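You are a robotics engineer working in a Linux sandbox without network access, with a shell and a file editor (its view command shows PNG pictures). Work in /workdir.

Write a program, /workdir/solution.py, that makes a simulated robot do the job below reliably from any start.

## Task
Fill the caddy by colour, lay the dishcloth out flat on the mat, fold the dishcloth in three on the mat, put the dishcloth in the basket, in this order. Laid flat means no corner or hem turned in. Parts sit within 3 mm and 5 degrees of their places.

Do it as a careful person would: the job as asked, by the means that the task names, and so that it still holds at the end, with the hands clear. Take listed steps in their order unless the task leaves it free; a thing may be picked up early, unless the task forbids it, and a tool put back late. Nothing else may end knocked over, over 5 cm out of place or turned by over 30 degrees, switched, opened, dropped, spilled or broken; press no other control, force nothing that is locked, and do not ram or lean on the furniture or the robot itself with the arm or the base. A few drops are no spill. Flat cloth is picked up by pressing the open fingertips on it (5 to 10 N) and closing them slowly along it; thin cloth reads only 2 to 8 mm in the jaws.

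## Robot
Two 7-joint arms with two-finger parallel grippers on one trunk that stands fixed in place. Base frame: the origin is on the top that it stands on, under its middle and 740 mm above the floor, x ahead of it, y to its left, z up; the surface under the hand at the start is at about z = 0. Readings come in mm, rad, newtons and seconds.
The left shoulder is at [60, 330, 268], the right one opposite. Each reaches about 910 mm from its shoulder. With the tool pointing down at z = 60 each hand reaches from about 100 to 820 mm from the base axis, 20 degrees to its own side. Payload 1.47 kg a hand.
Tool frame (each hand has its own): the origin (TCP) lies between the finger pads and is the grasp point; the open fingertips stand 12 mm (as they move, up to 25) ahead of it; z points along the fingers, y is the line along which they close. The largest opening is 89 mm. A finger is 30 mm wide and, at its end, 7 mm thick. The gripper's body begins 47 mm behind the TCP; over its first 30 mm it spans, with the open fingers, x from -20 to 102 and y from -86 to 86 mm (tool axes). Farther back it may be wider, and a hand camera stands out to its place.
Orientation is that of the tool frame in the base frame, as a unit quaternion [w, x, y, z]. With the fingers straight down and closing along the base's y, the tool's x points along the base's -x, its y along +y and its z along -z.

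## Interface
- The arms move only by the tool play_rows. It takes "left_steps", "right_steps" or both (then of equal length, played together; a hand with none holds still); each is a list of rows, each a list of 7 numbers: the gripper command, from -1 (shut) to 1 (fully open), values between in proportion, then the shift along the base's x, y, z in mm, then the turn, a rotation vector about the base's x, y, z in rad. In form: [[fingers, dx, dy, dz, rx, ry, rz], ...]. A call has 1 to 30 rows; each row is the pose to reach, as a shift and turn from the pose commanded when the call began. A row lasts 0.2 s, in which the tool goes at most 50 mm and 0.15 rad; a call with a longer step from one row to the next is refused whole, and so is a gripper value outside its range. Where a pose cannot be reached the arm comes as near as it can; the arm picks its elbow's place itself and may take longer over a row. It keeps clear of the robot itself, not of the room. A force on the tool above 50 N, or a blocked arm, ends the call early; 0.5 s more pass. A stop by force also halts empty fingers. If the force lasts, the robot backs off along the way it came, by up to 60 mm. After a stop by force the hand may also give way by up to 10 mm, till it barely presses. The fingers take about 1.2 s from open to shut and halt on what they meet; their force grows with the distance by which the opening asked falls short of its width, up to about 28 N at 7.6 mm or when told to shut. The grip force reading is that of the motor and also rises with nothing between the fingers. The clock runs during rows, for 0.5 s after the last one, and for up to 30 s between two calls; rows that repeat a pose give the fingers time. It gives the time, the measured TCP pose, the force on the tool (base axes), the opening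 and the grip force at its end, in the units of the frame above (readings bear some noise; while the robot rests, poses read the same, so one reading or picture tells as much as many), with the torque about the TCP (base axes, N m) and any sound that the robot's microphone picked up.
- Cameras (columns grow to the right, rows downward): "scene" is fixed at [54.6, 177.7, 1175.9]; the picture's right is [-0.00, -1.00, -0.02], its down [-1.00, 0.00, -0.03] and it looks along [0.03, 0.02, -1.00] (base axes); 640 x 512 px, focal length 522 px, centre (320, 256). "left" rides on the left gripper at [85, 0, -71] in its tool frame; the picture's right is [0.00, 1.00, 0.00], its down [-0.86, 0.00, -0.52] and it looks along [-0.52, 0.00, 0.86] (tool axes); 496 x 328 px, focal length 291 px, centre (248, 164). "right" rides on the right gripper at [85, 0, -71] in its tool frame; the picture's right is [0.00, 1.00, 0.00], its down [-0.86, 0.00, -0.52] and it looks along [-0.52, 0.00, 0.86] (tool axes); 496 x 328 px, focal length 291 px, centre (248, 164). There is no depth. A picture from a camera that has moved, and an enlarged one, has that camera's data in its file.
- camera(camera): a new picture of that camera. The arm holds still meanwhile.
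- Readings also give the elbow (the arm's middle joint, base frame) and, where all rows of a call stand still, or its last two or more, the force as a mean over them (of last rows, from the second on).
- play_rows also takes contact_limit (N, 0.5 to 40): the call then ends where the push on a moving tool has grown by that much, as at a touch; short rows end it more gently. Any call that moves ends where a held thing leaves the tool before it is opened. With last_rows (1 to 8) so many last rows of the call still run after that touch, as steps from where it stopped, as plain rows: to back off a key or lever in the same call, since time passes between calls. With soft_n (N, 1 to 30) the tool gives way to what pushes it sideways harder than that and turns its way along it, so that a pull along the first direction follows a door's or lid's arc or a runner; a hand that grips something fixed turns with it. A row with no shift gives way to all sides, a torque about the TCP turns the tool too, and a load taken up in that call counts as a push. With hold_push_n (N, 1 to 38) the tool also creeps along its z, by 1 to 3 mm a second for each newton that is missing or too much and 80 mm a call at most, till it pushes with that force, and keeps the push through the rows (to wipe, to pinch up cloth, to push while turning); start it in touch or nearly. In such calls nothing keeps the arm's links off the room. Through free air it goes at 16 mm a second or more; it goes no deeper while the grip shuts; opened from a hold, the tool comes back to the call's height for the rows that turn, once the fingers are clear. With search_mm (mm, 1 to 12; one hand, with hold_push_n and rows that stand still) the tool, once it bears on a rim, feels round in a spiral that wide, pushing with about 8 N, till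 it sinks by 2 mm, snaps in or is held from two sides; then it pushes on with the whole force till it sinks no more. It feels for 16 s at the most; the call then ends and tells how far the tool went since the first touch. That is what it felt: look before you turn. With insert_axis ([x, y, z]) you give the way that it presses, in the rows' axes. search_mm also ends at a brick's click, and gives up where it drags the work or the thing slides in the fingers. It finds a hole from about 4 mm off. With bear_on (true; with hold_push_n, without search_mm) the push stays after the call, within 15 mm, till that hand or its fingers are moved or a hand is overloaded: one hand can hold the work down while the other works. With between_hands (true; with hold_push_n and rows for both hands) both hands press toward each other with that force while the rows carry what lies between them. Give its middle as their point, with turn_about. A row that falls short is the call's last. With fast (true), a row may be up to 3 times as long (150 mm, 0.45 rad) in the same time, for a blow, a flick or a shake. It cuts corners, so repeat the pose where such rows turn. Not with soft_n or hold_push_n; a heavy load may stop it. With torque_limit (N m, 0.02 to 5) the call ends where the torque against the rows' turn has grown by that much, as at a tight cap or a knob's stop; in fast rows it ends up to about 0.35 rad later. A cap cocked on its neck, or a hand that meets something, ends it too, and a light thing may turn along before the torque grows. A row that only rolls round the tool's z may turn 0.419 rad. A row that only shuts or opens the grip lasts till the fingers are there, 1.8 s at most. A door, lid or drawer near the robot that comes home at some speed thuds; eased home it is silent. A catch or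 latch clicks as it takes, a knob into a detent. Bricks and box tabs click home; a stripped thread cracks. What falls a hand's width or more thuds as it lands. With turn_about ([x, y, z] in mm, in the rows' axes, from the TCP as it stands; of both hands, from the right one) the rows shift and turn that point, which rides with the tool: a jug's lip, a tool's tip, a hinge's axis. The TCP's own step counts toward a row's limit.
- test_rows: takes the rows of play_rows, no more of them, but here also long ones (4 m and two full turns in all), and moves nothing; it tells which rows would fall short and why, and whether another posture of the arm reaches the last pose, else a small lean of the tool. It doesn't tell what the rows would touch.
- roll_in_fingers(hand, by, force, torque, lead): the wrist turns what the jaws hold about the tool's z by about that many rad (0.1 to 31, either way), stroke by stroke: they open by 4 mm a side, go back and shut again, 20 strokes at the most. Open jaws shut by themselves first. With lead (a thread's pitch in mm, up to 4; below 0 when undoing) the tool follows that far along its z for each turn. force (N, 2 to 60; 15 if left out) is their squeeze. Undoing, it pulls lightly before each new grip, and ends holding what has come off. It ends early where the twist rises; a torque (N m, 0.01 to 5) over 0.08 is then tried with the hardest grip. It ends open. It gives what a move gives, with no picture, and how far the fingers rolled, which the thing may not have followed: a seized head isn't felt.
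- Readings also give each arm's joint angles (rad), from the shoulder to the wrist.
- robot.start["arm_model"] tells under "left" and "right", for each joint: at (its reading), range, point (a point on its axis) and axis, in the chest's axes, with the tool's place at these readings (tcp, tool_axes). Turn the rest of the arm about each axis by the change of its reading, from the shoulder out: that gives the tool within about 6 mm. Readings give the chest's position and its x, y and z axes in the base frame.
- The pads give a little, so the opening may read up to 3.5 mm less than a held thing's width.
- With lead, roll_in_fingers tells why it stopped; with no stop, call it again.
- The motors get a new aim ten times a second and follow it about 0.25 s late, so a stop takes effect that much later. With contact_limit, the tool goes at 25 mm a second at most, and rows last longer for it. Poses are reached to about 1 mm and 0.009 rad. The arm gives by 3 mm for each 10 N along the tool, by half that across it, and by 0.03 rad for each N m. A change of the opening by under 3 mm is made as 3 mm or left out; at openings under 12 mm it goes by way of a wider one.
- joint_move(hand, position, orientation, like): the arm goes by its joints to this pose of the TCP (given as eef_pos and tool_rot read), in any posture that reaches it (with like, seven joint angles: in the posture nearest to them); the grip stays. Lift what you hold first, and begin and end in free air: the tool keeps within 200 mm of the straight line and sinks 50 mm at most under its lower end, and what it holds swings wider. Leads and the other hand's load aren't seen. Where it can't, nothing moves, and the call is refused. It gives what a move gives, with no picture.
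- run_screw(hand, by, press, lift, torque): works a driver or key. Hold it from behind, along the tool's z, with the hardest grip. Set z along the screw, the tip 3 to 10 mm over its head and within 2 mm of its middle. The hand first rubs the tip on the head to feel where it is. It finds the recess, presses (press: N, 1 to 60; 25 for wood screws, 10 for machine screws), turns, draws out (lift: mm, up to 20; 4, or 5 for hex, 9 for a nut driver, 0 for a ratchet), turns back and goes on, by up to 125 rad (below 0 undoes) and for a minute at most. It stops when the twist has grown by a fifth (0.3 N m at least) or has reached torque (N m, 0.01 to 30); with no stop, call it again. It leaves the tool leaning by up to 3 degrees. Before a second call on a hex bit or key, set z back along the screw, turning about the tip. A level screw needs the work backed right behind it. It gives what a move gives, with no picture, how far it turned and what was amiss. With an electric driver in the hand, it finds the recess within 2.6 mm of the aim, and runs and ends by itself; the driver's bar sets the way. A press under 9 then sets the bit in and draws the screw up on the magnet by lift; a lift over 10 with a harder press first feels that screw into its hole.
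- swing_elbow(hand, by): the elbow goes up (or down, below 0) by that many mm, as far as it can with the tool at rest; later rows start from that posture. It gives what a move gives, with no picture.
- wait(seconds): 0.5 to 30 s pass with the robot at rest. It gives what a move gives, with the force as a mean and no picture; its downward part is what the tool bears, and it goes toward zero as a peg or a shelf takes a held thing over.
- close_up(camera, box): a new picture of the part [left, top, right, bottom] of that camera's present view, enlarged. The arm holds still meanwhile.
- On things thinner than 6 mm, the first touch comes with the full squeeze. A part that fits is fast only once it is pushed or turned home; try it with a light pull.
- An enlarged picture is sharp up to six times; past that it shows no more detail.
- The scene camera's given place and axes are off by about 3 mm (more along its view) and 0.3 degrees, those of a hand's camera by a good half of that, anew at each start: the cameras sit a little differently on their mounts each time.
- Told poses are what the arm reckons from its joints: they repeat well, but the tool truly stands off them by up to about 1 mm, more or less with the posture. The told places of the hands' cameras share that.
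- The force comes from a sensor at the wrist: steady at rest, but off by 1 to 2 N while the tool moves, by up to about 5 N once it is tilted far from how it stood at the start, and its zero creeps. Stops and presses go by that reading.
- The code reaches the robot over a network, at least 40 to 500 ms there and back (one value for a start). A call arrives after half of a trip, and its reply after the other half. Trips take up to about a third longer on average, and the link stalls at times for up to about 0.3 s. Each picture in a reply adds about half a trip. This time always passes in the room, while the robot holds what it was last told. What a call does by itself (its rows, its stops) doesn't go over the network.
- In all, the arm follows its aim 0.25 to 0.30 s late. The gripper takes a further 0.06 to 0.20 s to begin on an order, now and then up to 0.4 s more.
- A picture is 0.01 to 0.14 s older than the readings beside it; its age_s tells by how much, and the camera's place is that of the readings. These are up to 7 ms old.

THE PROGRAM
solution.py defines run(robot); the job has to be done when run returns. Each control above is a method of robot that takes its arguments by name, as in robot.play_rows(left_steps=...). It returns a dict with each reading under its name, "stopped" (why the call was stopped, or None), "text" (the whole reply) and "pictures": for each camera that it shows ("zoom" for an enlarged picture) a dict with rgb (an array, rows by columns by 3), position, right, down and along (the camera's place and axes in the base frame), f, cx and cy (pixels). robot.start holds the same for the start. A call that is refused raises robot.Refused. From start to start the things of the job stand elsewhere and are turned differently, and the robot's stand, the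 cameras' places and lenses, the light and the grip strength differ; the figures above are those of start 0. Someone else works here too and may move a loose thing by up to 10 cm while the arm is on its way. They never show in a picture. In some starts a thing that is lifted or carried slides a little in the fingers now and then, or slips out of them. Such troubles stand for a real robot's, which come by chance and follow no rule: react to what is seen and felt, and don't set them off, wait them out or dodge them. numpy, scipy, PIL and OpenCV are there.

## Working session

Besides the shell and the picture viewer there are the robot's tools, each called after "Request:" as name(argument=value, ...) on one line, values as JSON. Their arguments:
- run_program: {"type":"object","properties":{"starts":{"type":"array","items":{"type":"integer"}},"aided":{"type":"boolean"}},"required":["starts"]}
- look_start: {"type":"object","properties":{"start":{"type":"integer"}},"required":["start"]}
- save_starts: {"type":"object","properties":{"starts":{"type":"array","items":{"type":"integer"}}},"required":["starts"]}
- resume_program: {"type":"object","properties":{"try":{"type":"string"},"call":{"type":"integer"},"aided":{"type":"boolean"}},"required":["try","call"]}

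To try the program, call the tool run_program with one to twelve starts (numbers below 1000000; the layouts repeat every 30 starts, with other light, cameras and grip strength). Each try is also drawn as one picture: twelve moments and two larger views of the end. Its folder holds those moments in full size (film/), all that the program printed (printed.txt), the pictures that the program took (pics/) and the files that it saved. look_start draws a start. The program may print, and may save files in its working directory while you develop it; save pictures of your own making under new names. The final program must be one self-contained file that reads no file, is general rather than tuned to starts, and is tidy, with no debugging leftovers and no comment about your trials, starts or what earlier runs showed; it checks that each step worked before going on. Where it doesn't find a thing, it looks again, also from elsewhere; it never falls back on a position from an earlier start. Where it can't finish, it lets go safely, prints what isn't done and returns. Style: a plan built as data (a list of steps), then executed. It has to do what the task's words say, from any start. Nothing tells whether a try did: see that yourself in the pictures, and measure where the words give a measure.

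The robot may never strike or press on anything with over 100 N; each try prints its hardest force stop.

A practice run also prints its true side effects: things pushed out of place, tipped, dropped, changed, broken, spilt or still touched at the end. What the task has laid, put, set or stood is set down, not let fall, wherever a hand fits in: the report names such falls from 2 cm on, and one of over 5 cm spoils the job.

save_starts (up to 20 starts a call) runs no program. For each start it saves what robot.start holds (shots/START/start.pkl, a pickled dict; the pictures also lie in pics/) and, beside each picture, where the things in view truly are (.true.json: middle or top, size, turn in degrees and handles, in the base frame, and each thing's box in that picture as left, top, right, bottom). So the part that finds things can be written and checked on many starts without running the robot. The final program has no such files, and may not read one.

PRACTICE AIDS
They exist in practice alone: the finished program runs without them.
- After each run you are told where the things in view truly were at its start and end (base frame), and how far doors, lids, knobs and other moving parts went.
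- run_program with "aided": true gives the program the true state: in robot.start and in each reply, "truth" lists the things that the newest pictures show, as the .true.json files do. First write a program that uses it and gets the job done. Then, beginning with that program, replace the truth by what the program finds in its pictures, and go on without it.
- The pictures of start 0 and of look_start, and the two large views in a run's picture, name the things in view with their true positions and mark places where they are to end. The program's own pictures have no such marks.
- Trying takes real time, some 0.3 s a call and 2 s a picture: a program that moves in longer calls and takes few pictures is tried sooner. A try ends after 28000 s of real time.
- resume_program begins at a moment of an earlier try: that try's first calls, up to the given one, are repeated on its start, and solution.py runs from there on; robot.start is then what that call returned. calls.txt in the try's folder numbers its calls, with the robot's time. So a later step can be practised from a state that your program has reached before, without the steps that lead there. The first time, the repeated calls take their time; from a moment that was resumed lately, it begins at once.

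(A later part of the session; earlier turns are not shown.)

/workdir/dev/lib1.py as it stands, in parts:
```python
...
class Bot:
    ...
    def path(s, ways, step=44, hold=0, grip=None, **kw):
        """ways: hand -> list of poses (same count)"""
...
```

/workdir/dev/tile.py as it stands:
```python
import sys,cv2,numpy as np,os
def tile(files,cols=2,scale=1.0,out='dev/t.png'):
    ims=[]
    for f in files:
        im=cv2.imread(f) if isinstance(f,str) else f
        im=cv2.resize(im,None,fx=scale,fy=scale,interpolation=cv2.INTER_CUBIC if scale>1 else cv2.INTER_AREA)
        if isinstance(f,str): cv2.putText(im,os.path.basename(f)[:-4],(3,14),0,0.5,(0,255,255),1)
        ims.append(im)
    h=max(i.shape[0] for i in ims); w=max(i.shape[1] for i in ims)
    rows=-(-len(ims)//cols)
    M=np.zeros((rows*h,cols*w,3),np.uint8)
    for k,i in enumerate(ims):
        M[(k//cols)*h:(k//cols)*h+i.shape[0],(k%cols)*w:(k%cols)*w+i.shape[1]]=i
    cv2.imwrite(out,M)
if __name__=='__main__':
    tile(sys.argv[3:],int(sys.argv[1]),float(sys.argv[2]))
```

View /workdir/dev/t.png

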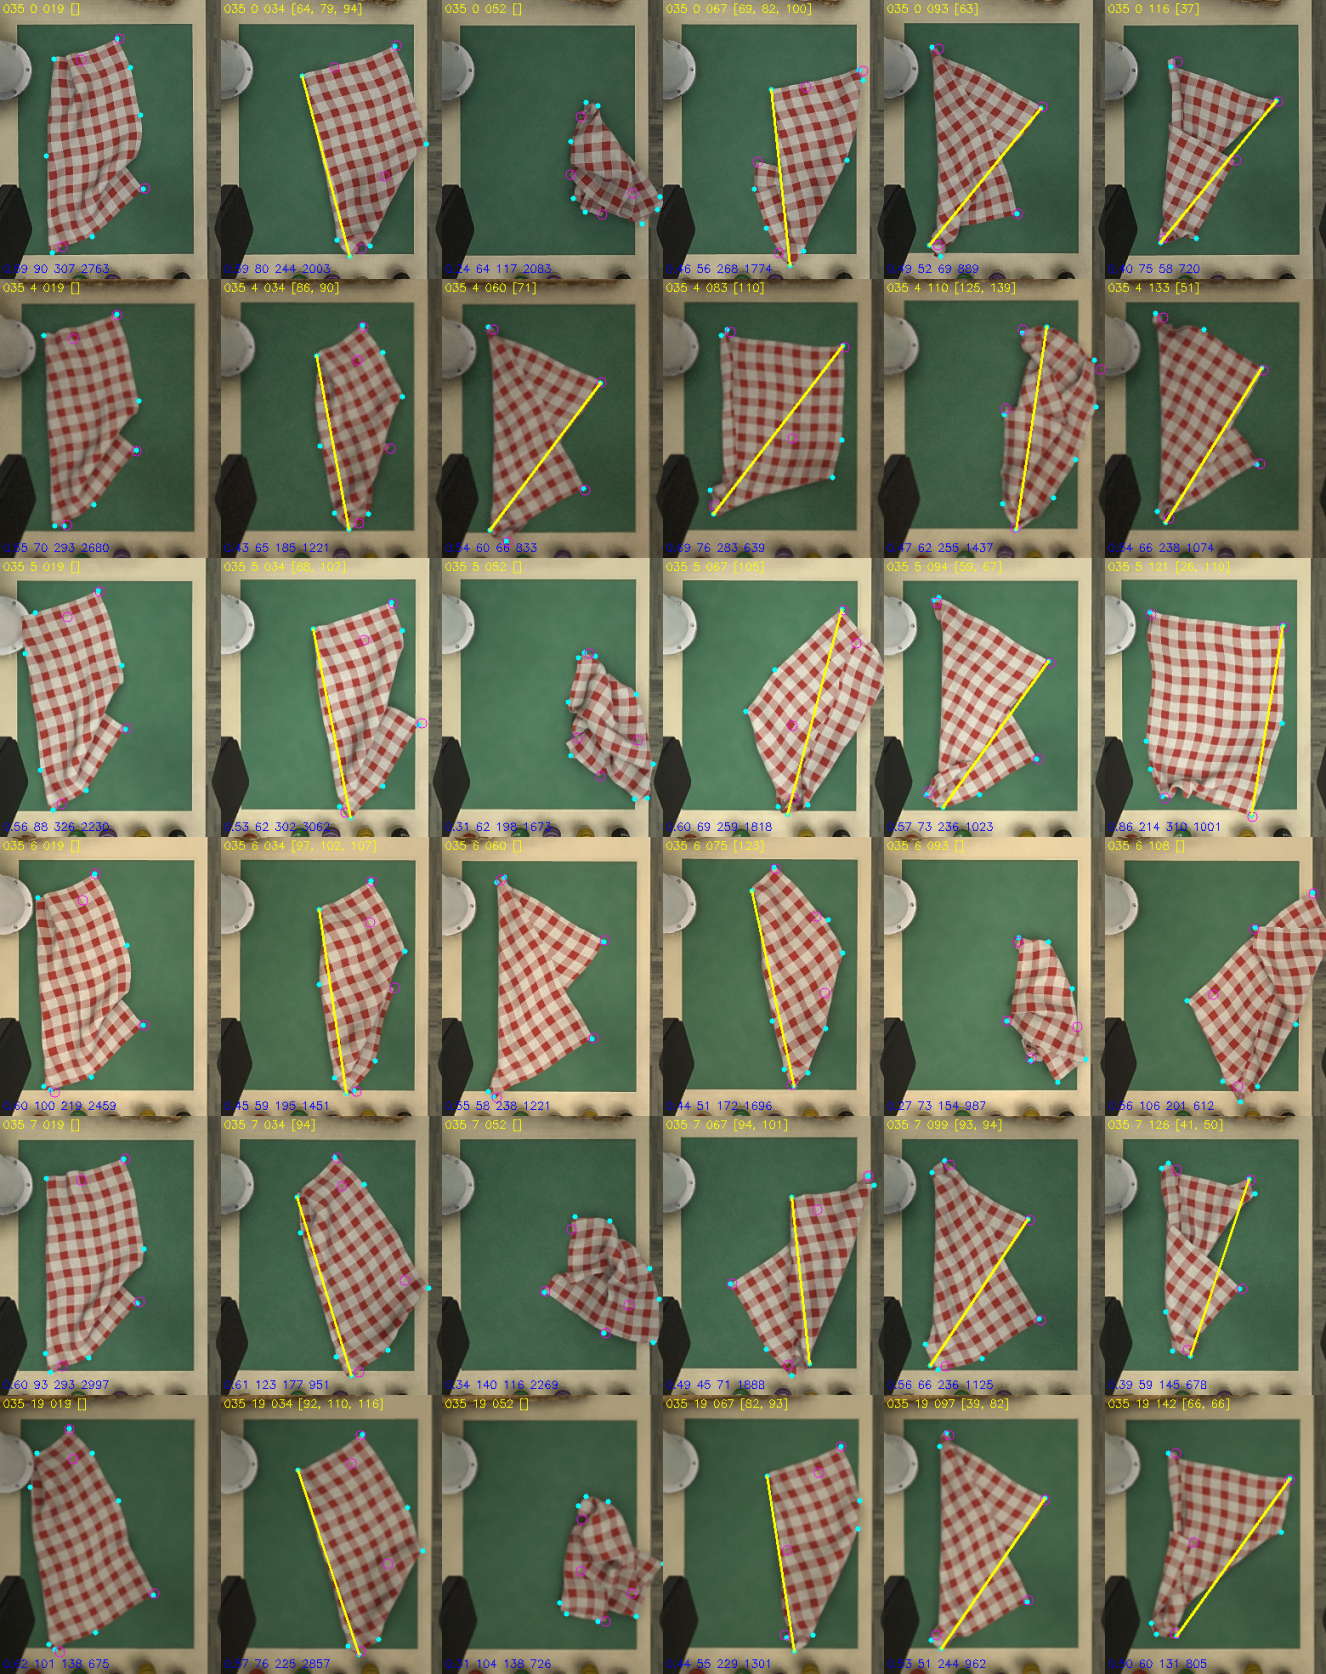

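```bash
cd /workdir; python3 - <<'EOF'
import sys,cv2,glob; sys.path.insert(0,'dev')
from tile import tile
ims=[]
for s in (1,3,2,10,22,24):
    d=f'runs/035_start{s}/'
    a=sorted(glob.glob(d+'*pinch_corner_l.png'))[-1]; b=sorted(glob.glob(d+'*put_in_basket_l.png'))
    im=cv2.resize(cv2.imread(a)[0:164,124:372],None,fx=2,fy=2,interpolation=cv2.INTER_CUBIC); cv2.putText(im,str(s),(3,14),0,0.5,(0,255,255),1)
    ims+=[im,cv2.imread(b[0])]
tile(ims,4,0.9)
EOF
for s in 1 3 2 10 22 24; do echo == $s; grep -B8 "packet gap" runs/035_start$s/log.txt | grep "corner\|jaws" | cut -c1-110; done; grep -A22 "packet gap" runs/035_start1/log.txt | grep "move\|swung\|again" | cut -c1-150;  grep -A22 "packet gap" runs/035_start10/log.txt | grep "move\|swung\|again" | cut -c1-150
```

```text
== 1
 70 174.6 pic 070_pinch_corner_l [[457, 135, 4], [448, -12, 5], [157, -18, 9], [172, 104, 30]] [147 291 125 28
 70 174.6 corner [455. 134.] [454. 140.]
 73 181.1 jaws left [442.7 126.3   4.6 -85.3  -3.   -0.2] F [ 0.  -0.3  0. ] gap 45.6 {'hold_push_n': 7}
 74 190.1 jaws left [440.9 125.5   4.9 -85.7  -3.2  -0.2] F [-4.4 -0.6  6.3] gap 7.2 {'hold_push_n': 7}
== 3
 97 245.1 pic 097_pinch_corner_l [[173, 115, 25], [172, -23, 17], [455, -49, 4], [463, 100, 7]] [138 284 149 2
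 97 245.1 corner [464. 101.] [462.  99.]
100 250.6 jaws left [448.8  87.4   4.7 -92.3  -3.    0.1] F [ 0.1  0.6 -0.2] gap 45.6 {'hold_push_n': 7}
101 255.4 jaws left [451.9  86.2   5.8 -92.3  -2.4  -0.1] F [0.5 1.1 7.9] gap 10.5 {'hold_push_n': 7}
== 2
 66 163.5 pic 066_pinch_corner_l [[447, 145, 4], [455, -3, 5], [169, -33, 17], [161, 101, 32]] [148 288 135 29
 66 163.5 corner [444. 145.] [446. 148.]
 69 169.7 jaws left [434.6 133.    5.5 -82.3  -3.   -0.7] F [0.1 0.  0.2] gap 46.4 {'hold_push_n': 7}
 70 178.5 jaws left [436.2 132.1   4.9 -82.2  -2.8  -0.6] F [ 0.2 -0.4  7.1] gap 6.3 {'hold_push_n': 7}
== 10
 68 172.8 pic 068_pinch_corner_l [[451, 145, 4], [451, -4, 4], [157, -23, 7], [181, 119, 22]] [149 295 145 272
 68 172.8 corner [449. 146.] [450. 144.]
 71 178.9 jaws left [438.  128.8   5.8 -83.9  -2.7  -0.6] F [ 0.1  0.  -0.1] gap 45.6 {'hold_push_n': 7}
 72 183.1 jaws left [438.9 128.6   4.4 -84.2  -2.8  -0.9] F [-1.3  0.2  6. ] gap 2.4 {'hold_push_n': 7}
== 22
 66 159.3 pic 066_pinch_corner_l [[452, 124, 19], [438, -18, 7], [152, -16, 17], [166, 99, 24]] [143 286 116 2
 66 159.3 corner [453. 124.] [452. 122.]
 69 164.7 jaws left [439.5 107.9   5.1 -87.7  -0.2   0.3] F [-0.1  0.   0.6] gap 45.9 {'hold_push_n': 7}
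 70 172.5 jaws left [440.3 106.6   5.9 -87.9   0.   -0.2] F [-1.7 -1.   7.2] gap 3.3 {'hold_push_n': 7}
== 24
101 251.7 pic 101_pinch_corner_l [[461, 112, 10], [450, -21, 4], [157, -28, 4], [176, 103, 31]] [134 293 135 2
101 251.7 corner [459. 111.] [460. 113.]
104 256.9 jaws left [445.2  99.9   4.4 -86.8  -2.8  -0.1] F [ 0.   0.2 -0.2] gap 46.1 {'hold_push_n': 7}
105 260.4 jaws left [446.   98.3   6.  -86.8  -2.9  -0.2] F [-1.2 -0.2  6. ] gap 6.0 {'hold_push_n': 7}
 76 196.0 move left [336.2  67.9 399.7 -90.   -0.2   0. ] F [ 0.2 -0.2 -0.4] gap 2.8 q 0.19 -0.31 0.44 1.75 0.13 1.67 2.20
 78 200.9 move left [ 397.5  519.8  400.3 -114.3    0.3    0. ] F [ 0.   0.  -0.4] gap 2.8 q -0.02 -0.29 -0.39 1.74 -0.11 1.66 0.74
 79 200.9 basket again [252. 586.] [ 1. -0.] (array([260., 588.]), array([ 1., -0.]))
 80 208.0 move left [ 252.2  585.4  154.9 -114.6   -9.     4.3] F [-0.1 -0.3 -0.2] gap 2.8 q -0.18 -0.49 -0.58 2.57 -0.47 1.12 0.68
 81 211.9 move left [124.4 643.7  26.  -92.5 -20.2   0.6] F [ 0.1 -0.9  0. ] gap 2.8 q -0.35 -0.03 -0.84 2.65 -0.55 0.71 0.80
 84 217.1 move left [352.2 581.9 200.2 -89.8   0.2   0.1] F [0. 0. 0.] gap 50.0 q -0.09 -0.33 -0.57 2.33 -0.20 1.10 1.03
 85 220.7 move left [253.1 589.8 393.8  -0.2 -30.9  -0.2] F [-0.5 -0.9 -0.2] gap 88.8 q -0.30 -0.14 -0.30 1.66 -0.37 2.05 2.45
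 74 189.0 move left [333.1  79.3 399.6 -90.    0.3   0.5] F [ 0.5  0.4 -0.5] gap 2.4 q 0.75 -0.31 -0.00 1.78 -0.01 1.67 2.32
 76 194.3 move left [330.1 548.6 400.8 -99.8  -0.2  -0.1] F [ 0.4  0.  -0.2] gap 2.4 q 0.61 -0.68 -0.77 1.81 -0.47 1.83 1.23
 77 194.3 basket again [172. 576.] [1.  0.2] (array([166., 540.]), array([ 1. , -0.2]))
 79 204.5 move left [ 203.4  526.   181.9 -121.6  -16.3   -9.8] F [ 0.1 -0.1  0. ] gap 2.4 q 0.46 -1.03 -1.00 2.45 -0.67 1.77 0.92
 80 208.8 move left [252.7 590.3 394.   -0.1 -30.9  -0.1] F [-0.1  0.2 -0.4] gap 88.4 q 0.17 -0.18 -0.71 1.65 -0.42 2.08 2.52
```

View /workdir/dev/t.png

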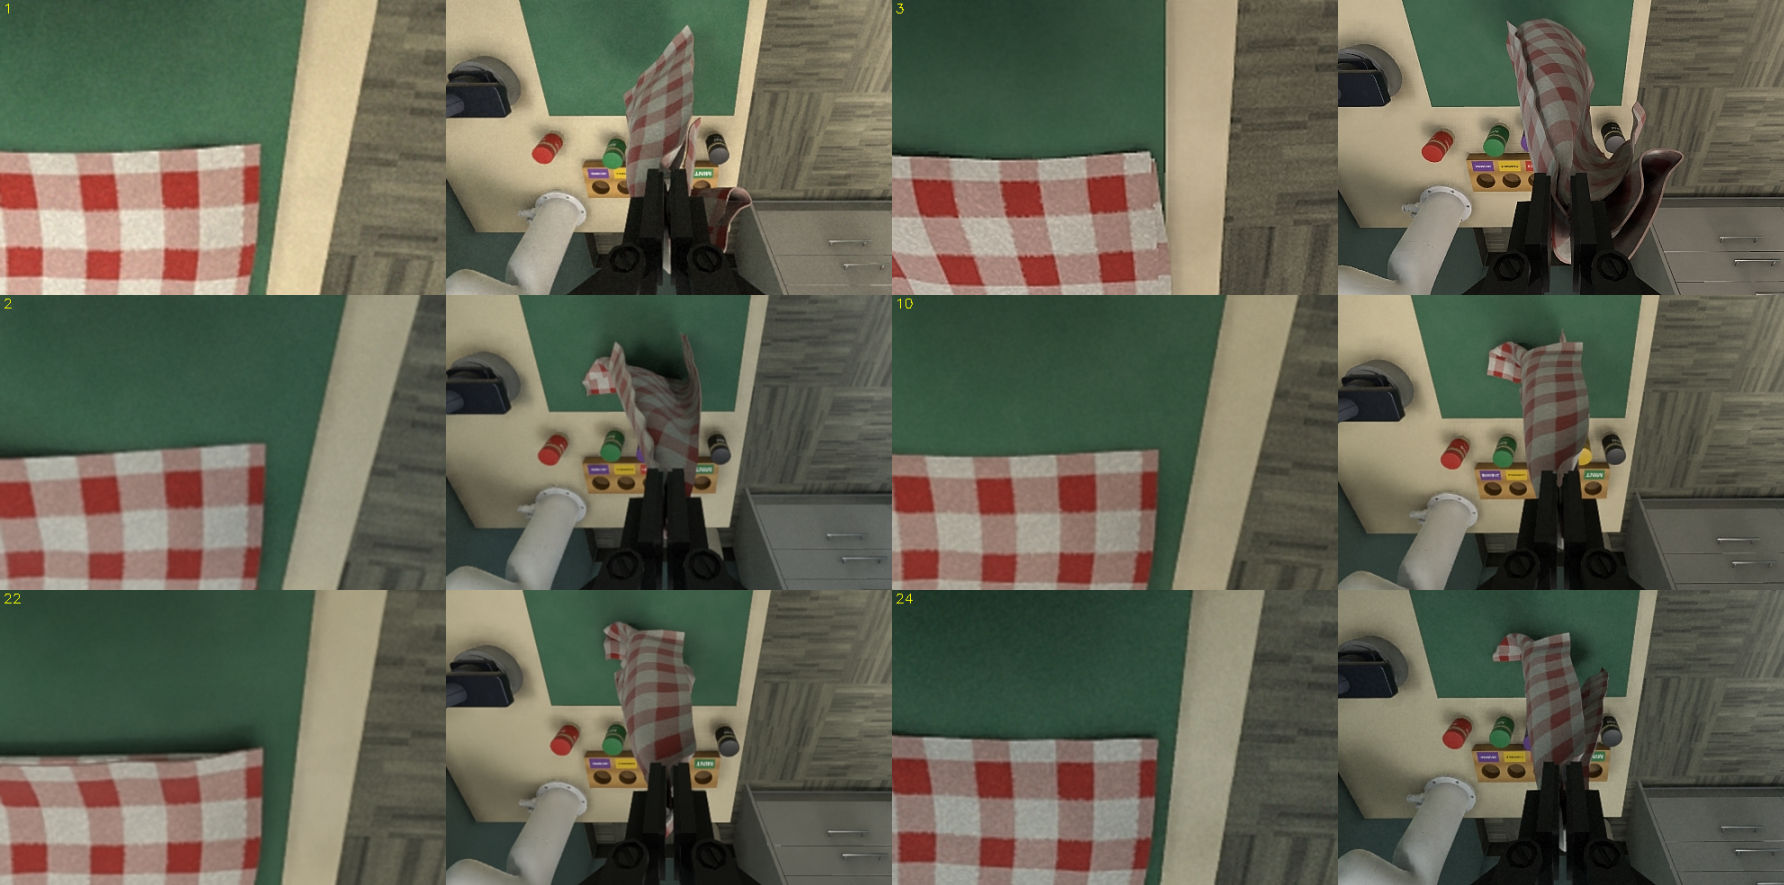

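```bash
cd /workdir; ls; ls dev runs | head -100; wc -l src/*.py; cat src/a_motion.py
```

```text
dev
mk.sh
pics
runs
shots
solution.py
src
start0
dev:
c0.py
col.py
col2.py
d_cloth_old.py
dbg.py
e1.py
e10.py
e2.py
e3.py
e4.py
e5.py
e6.py
e7.py
e8.py
e9.py
g1.py
kin.py
lib0.py
lib1.py
m0.png
m1.png
m2.png
mont.py
r1.py
r2.py
sp1.py
t.png
tc1.py
tc2.py
tc3.py
ticket
tile.py
tp1.py
ts1.py
ts2.py
ts3.py
ts4.py
tv.py
tv2.py
tv3.py
tv4.py
tv5.py
tv6.py
tv7.py
tv8.py
tv9.py
vis.py
wall.py
x1.py
x2.py
x3.py
x4.py
x5.py

runs:
003_start0
004_start0
005_start0
006_start0
006_start1
006_start3
006_start5
007_start1
007_start3
008_start0
008_start1
008_start3
008_start5
009_start0
010_start0
010_start1
010_start2
010_start3
010_start4
010_start5
010_start6
010_start7
011_start0
011_start1
011_start10
011_start19
012_start0
012_start10
012_start22
012_start26
012_start5
012_start6
013_start26
014_start26
015_start26
016_start26
017_start12
017_start14
017_start19
017_start2
017_start23
017_start24
017_start7
017_start9
  209 src/a_motion.py
  344 src/b_vision.py
  203 src/c_tins.py
  289 src/d_cloth.py
   54 src/e_plan.py
 1099 total
import collections
import itertools
import math

import cv2
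import numpy as np
from scipy import ndimage as ndi
from scipy.sparse.csgraph import shortest_path
from scipy.spatial.transform import Rotation

HANDS = ('left', 'right')
ARM_BASE = {'left': np.array([60.0, 330.0]), 'right': np.array([60.0, -330.0])}
SHOULDER_Z = 268
TIP = 25                      # fingertips ahead of the TCP
WRIST = 272                   # wrist centre behind the fingertips
WRIST_OFFSET = 76
OPEN = 89
POINTING_DOWN = Rotation.from_quat([0, 1, 0, 0])


# ---------------------------------------------------------------- geometry

def unit(degrees):
    return np.array([math.cos(math.radians(degrees)), math.sin(math.radians(degrees))])


def heading(v):
    return math.degrees(math.atan2(v[1], v[0]))


def length(v):
    return float(np.linalg.norm(v))


def left_of(v):
    return np.array([-v[1], v[0]])


def turn_between(first, second):
    return (heading(second) - heading(first) + 180) % 360 - 180


def pose(xy, z, yaw, lean=(0, 0)):
    """Where the fingertips are, in mm, and how the hand is turned, in degrees.

    At yaw 0 the jaws close along y and the camera is on the side of -x. The fingers point
    toward the lean.
    """
    return np.array([xy[0], xy[1], z, yaw, lean[0], lean[1]], float)


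def lean_rotation(lean):
    return Rotation.from_rotvec(np.radians([lean[1], -lean[0], 0]))


def tool_frame(p):
    turn = lean_rotation(p[4:]) * Rotation.from_euler('z', p[3], degrees=True) * POINTING_DOWN
    return p[:3] - turn.apply([0, 0, TIP]), turn


def view_pose(xy, height, yaw):
    """The pose in which the hand's camera looks straight down on xy."""
    return pose(np.asarray(xy) + 23 * unit(yaw), height - 126, yaw, -31 * unit(yaw))


def within_reach(hand, p):
    """The pose, leaned as far as it takes to reach it with the elbow clear of the wall behind."""
    out = p[:2] - ARM_BASE[hand]
    radius = length(out)
    out = out / radius
    extra = np.array(sorted(np.arange(-45, 60, 0.5), key=abs))
    inward, across = np.radians(extra - p[4:] @ out), math.radians(p[4:] @ left_of(out))
    wrist_out = np.hypot(radius + WRIST * np.sin(inward), WRIST * math.sin(across)) - WRIST_OFFSET * np.cos(inward)
    wrist_up = p[2] + WRIST * np.cos(np.hypot(inward, across)) + WRIST_OFFSET * np.sin(inward) - SHOULDER_Z
    fits = (wrist_out >= np.interp(wrist_up, [20, 150], [175, 245])) & (np.hypot(wrist_out, wrist_up) < 610)
    return np.r_[p[:4], p[4:] - extra[np.argmax(fits)] * out]


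def can_pinch(hand, xy, slack=0):
    """Whether the hand reaches a place on the table with its fingers pointing straight down."""
    return 280 - slack < length(xy - ARM_BASE[hand]) < 680 + slack


def rows_between(first, second, mm, degrees=7.5):
    """How many rows of at most so many mm and degrees lead from some poses to others."""
    way = second - first
    return math.ceil(max(np.linalg.norm(way[:, :3], axis=1).max() / mm, np.linalg.norm(way[:, 3:], axis=1).max() / degrees))


def way_round(start, goal, obstacles, clearance):
    """The corners of the shortest way to a goal that keeps clear of some points, or None."""
    obstacles = np.array(obstacles)
    corners = [point + 1.15 * clearance * unit(angle) for point in obstacles for angle in range(0, 360, 45)]
    low = np.minimum(start, goal) - [10, 5]
    points = np.array([start, goal] + [point for point in corners if (point > low).all()])
    needed = np.minimum(clearance, np.linalg.norm(points[:2, None] - obstacles, axis=2).min(0) - 1)
    shares = np.linspace(0, 1, 60)[:, None, None]
    costs = [[length(b - a) + 20 if (np.linalg.norm(a + shares * (b - a) - obstacles, axis=2) > needed).all() else 0
              for b in points] for a in points]
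    before = shortest_path(np.array(costs), indices=1, return_predecessors=True)[1]
    way = [0]
    while before[way[-1]] >= 0:
        way.append(before[way[-1]])
    return list(points[way[1:]]) or None


def yaw_margin(hand, xy, yaw):
    """Degrees that the last wrist joint has left at this yaw."""
    return 170 - abs(yaw - heading(np.asarray(xy) - ARM_BASE[hand]) + 180)


def best_yaw(hand, stations, present, period=180):
    """The offset, in whole periods, that suits a series of (place, yaw) best."""
    def cost(offset):
        margin = min(yaw_margin(hand, xy, yaw + offset) for xy, yaw in stations)
        camera = min(length(xy - 95 * unit(yaw + offset) - base) for xy, yaw in stations for base in ARM_BASE.values())
        return 20 * max(0, 15 - margin) + 20 * max(0, 150 - camera) + abs(stations[0][1] + offset - present)
    return min(range(-720, 540, period), key=cost)


# ---------------------------------------------------------------- motion

class Arms:
    """Both arms, moved by fingertip poses."""

    def __init__(self, robot):
        self.robot = robot
        self.readings = dict(robot.start)
        self.opening = {hand: OPEN for hand in HANDS}
        self.yaw = {hand: 0.0 for hand in HANDS}

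    def note(self, reply):
        self.readings.update(reply)
        return reply

    def frame(self, hand):
        w, x, y, z = self.readings[hand + '_tool_rot']
        return np.array(self.readings[hand + '_eef_pos'], float), Rotation.from_quat([x, y, z, w])

    def pose(self, hand):
        tcp, turn = self.frame(hand)
        along = turn.apply([0, 0, 1.0])
        sideways = length(along[:2])
        lean = along[:2] / max(sideways, 1e-9) * math.degrees(math.atan2(sideways, -along[2]))
        yaw = heading((lean_rotation(lean).inv() * turn).apply([-1.0, 0, 0]))
        return np.r_[tcp + TIP * along, yaw + 360 * round((self.yaw[hand] - yaw) / 360), lean]

    def gap(self, hand):
        return self.readings[hand + '_finger_gap']

    def force(self, hand):
        return np.array(self.readings[hand + '_contact_force'], float)

    def raised(self, hand, by):
        return self.pose(hand) + [0, 0, by, 0, 0, 0]

    def poses(self, hands):
        return np.array([self.pose(hand) for hand in hands])

    def rows(self, ways, step):
        """Poses, one per row and hand, that lead the hands together through their waypoints."""
        here = self.poses(ways)
        rows = [here]
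        for there in np.array(list(ways.values())).transpose(1, 0, 2):
            fine = [np.array([within_reach(hand, p) for hand, p in zip(ways, sample)])
                    for sample in np.linspace(here, there, max(rows_between(here, there, 4, 1), 1) + 1)[1:]]
            for sample, following in zip(fine, fine[1:] + [None]):
                if following is None or rows_between(rows[-1], following, step) > 1:
                    rows += list(np.linspace(rows[-1], sample, max(rows_between(rows[-1], sample, step), 1) + 1)[1:])
            here = there
        return rows[1:]

    def move(self, ways, step=44, opening=None, rest=0, **options):
        """Takes each hand through its list of poses. Returns why it stopped early, or None."""
        rows = self.rows(ways, step)
        rows += rows[-1:] * rest
        if opening is not None:
            self.opening.update(dict.fromkeys(ways, opening))
        while rows:
            here = self.poses(ways)
            lead = list(np.linspace(here, rows[0], rows_between(here, rows[0], 47, 8) + 1)[1:-1])[:20]
            batch, rows = lead + rows[:30 - len(lead)], rows[30 - len(lead):]
            steps = {}
            for i, hand in enumerate(ways):
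                tcp, turn = self.frame(hand)
                steps[hand + '_steps'] = [
                    [2 * self.opening[hand] / OPEN - 1, *(p - tcp).tolist(), *(r * turn.inv()).as_rotvec().tolist()]
                    for p, r in (tool_frame(row[i]) for row in batch)]
                self.yaw[hand] = batch[len(batch) // 2][i][3]
            stopped = self.note(self.robot.play_rows(**steps, **options))['stopped']
            self.yaw.update({hand: self.pose(hand)[3] for hand in ways})
            if stopped:
                return stopped
        return None

    def go(self, hand, *poses, **options):
        return self.move({hand: poses}, **options)

    def jaws(self, hands, openings, **options):
        """Takes the jaws through these openings, one a row, with the hands at rest."""
        rows = [[2 * float(opening) / OPEN - 1, 0, 0, 0, 0, 0, 0] for opening in openings]
        self.opening.update(dict.fromkeys(hands, float(openings[-1])))
        return self.note(self.robot.play_rows(**{hand + '_steps': rows for hand in hands}, **options))['stopped']

    def picture(self, hand, box=None):
        if box is None:
            return self.note(self.robot.camera(camera=hand))['pictures'][hand]
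        return self.note(self.robot.close_up(camera=hand, box=box))['pictures']['zoom']
```

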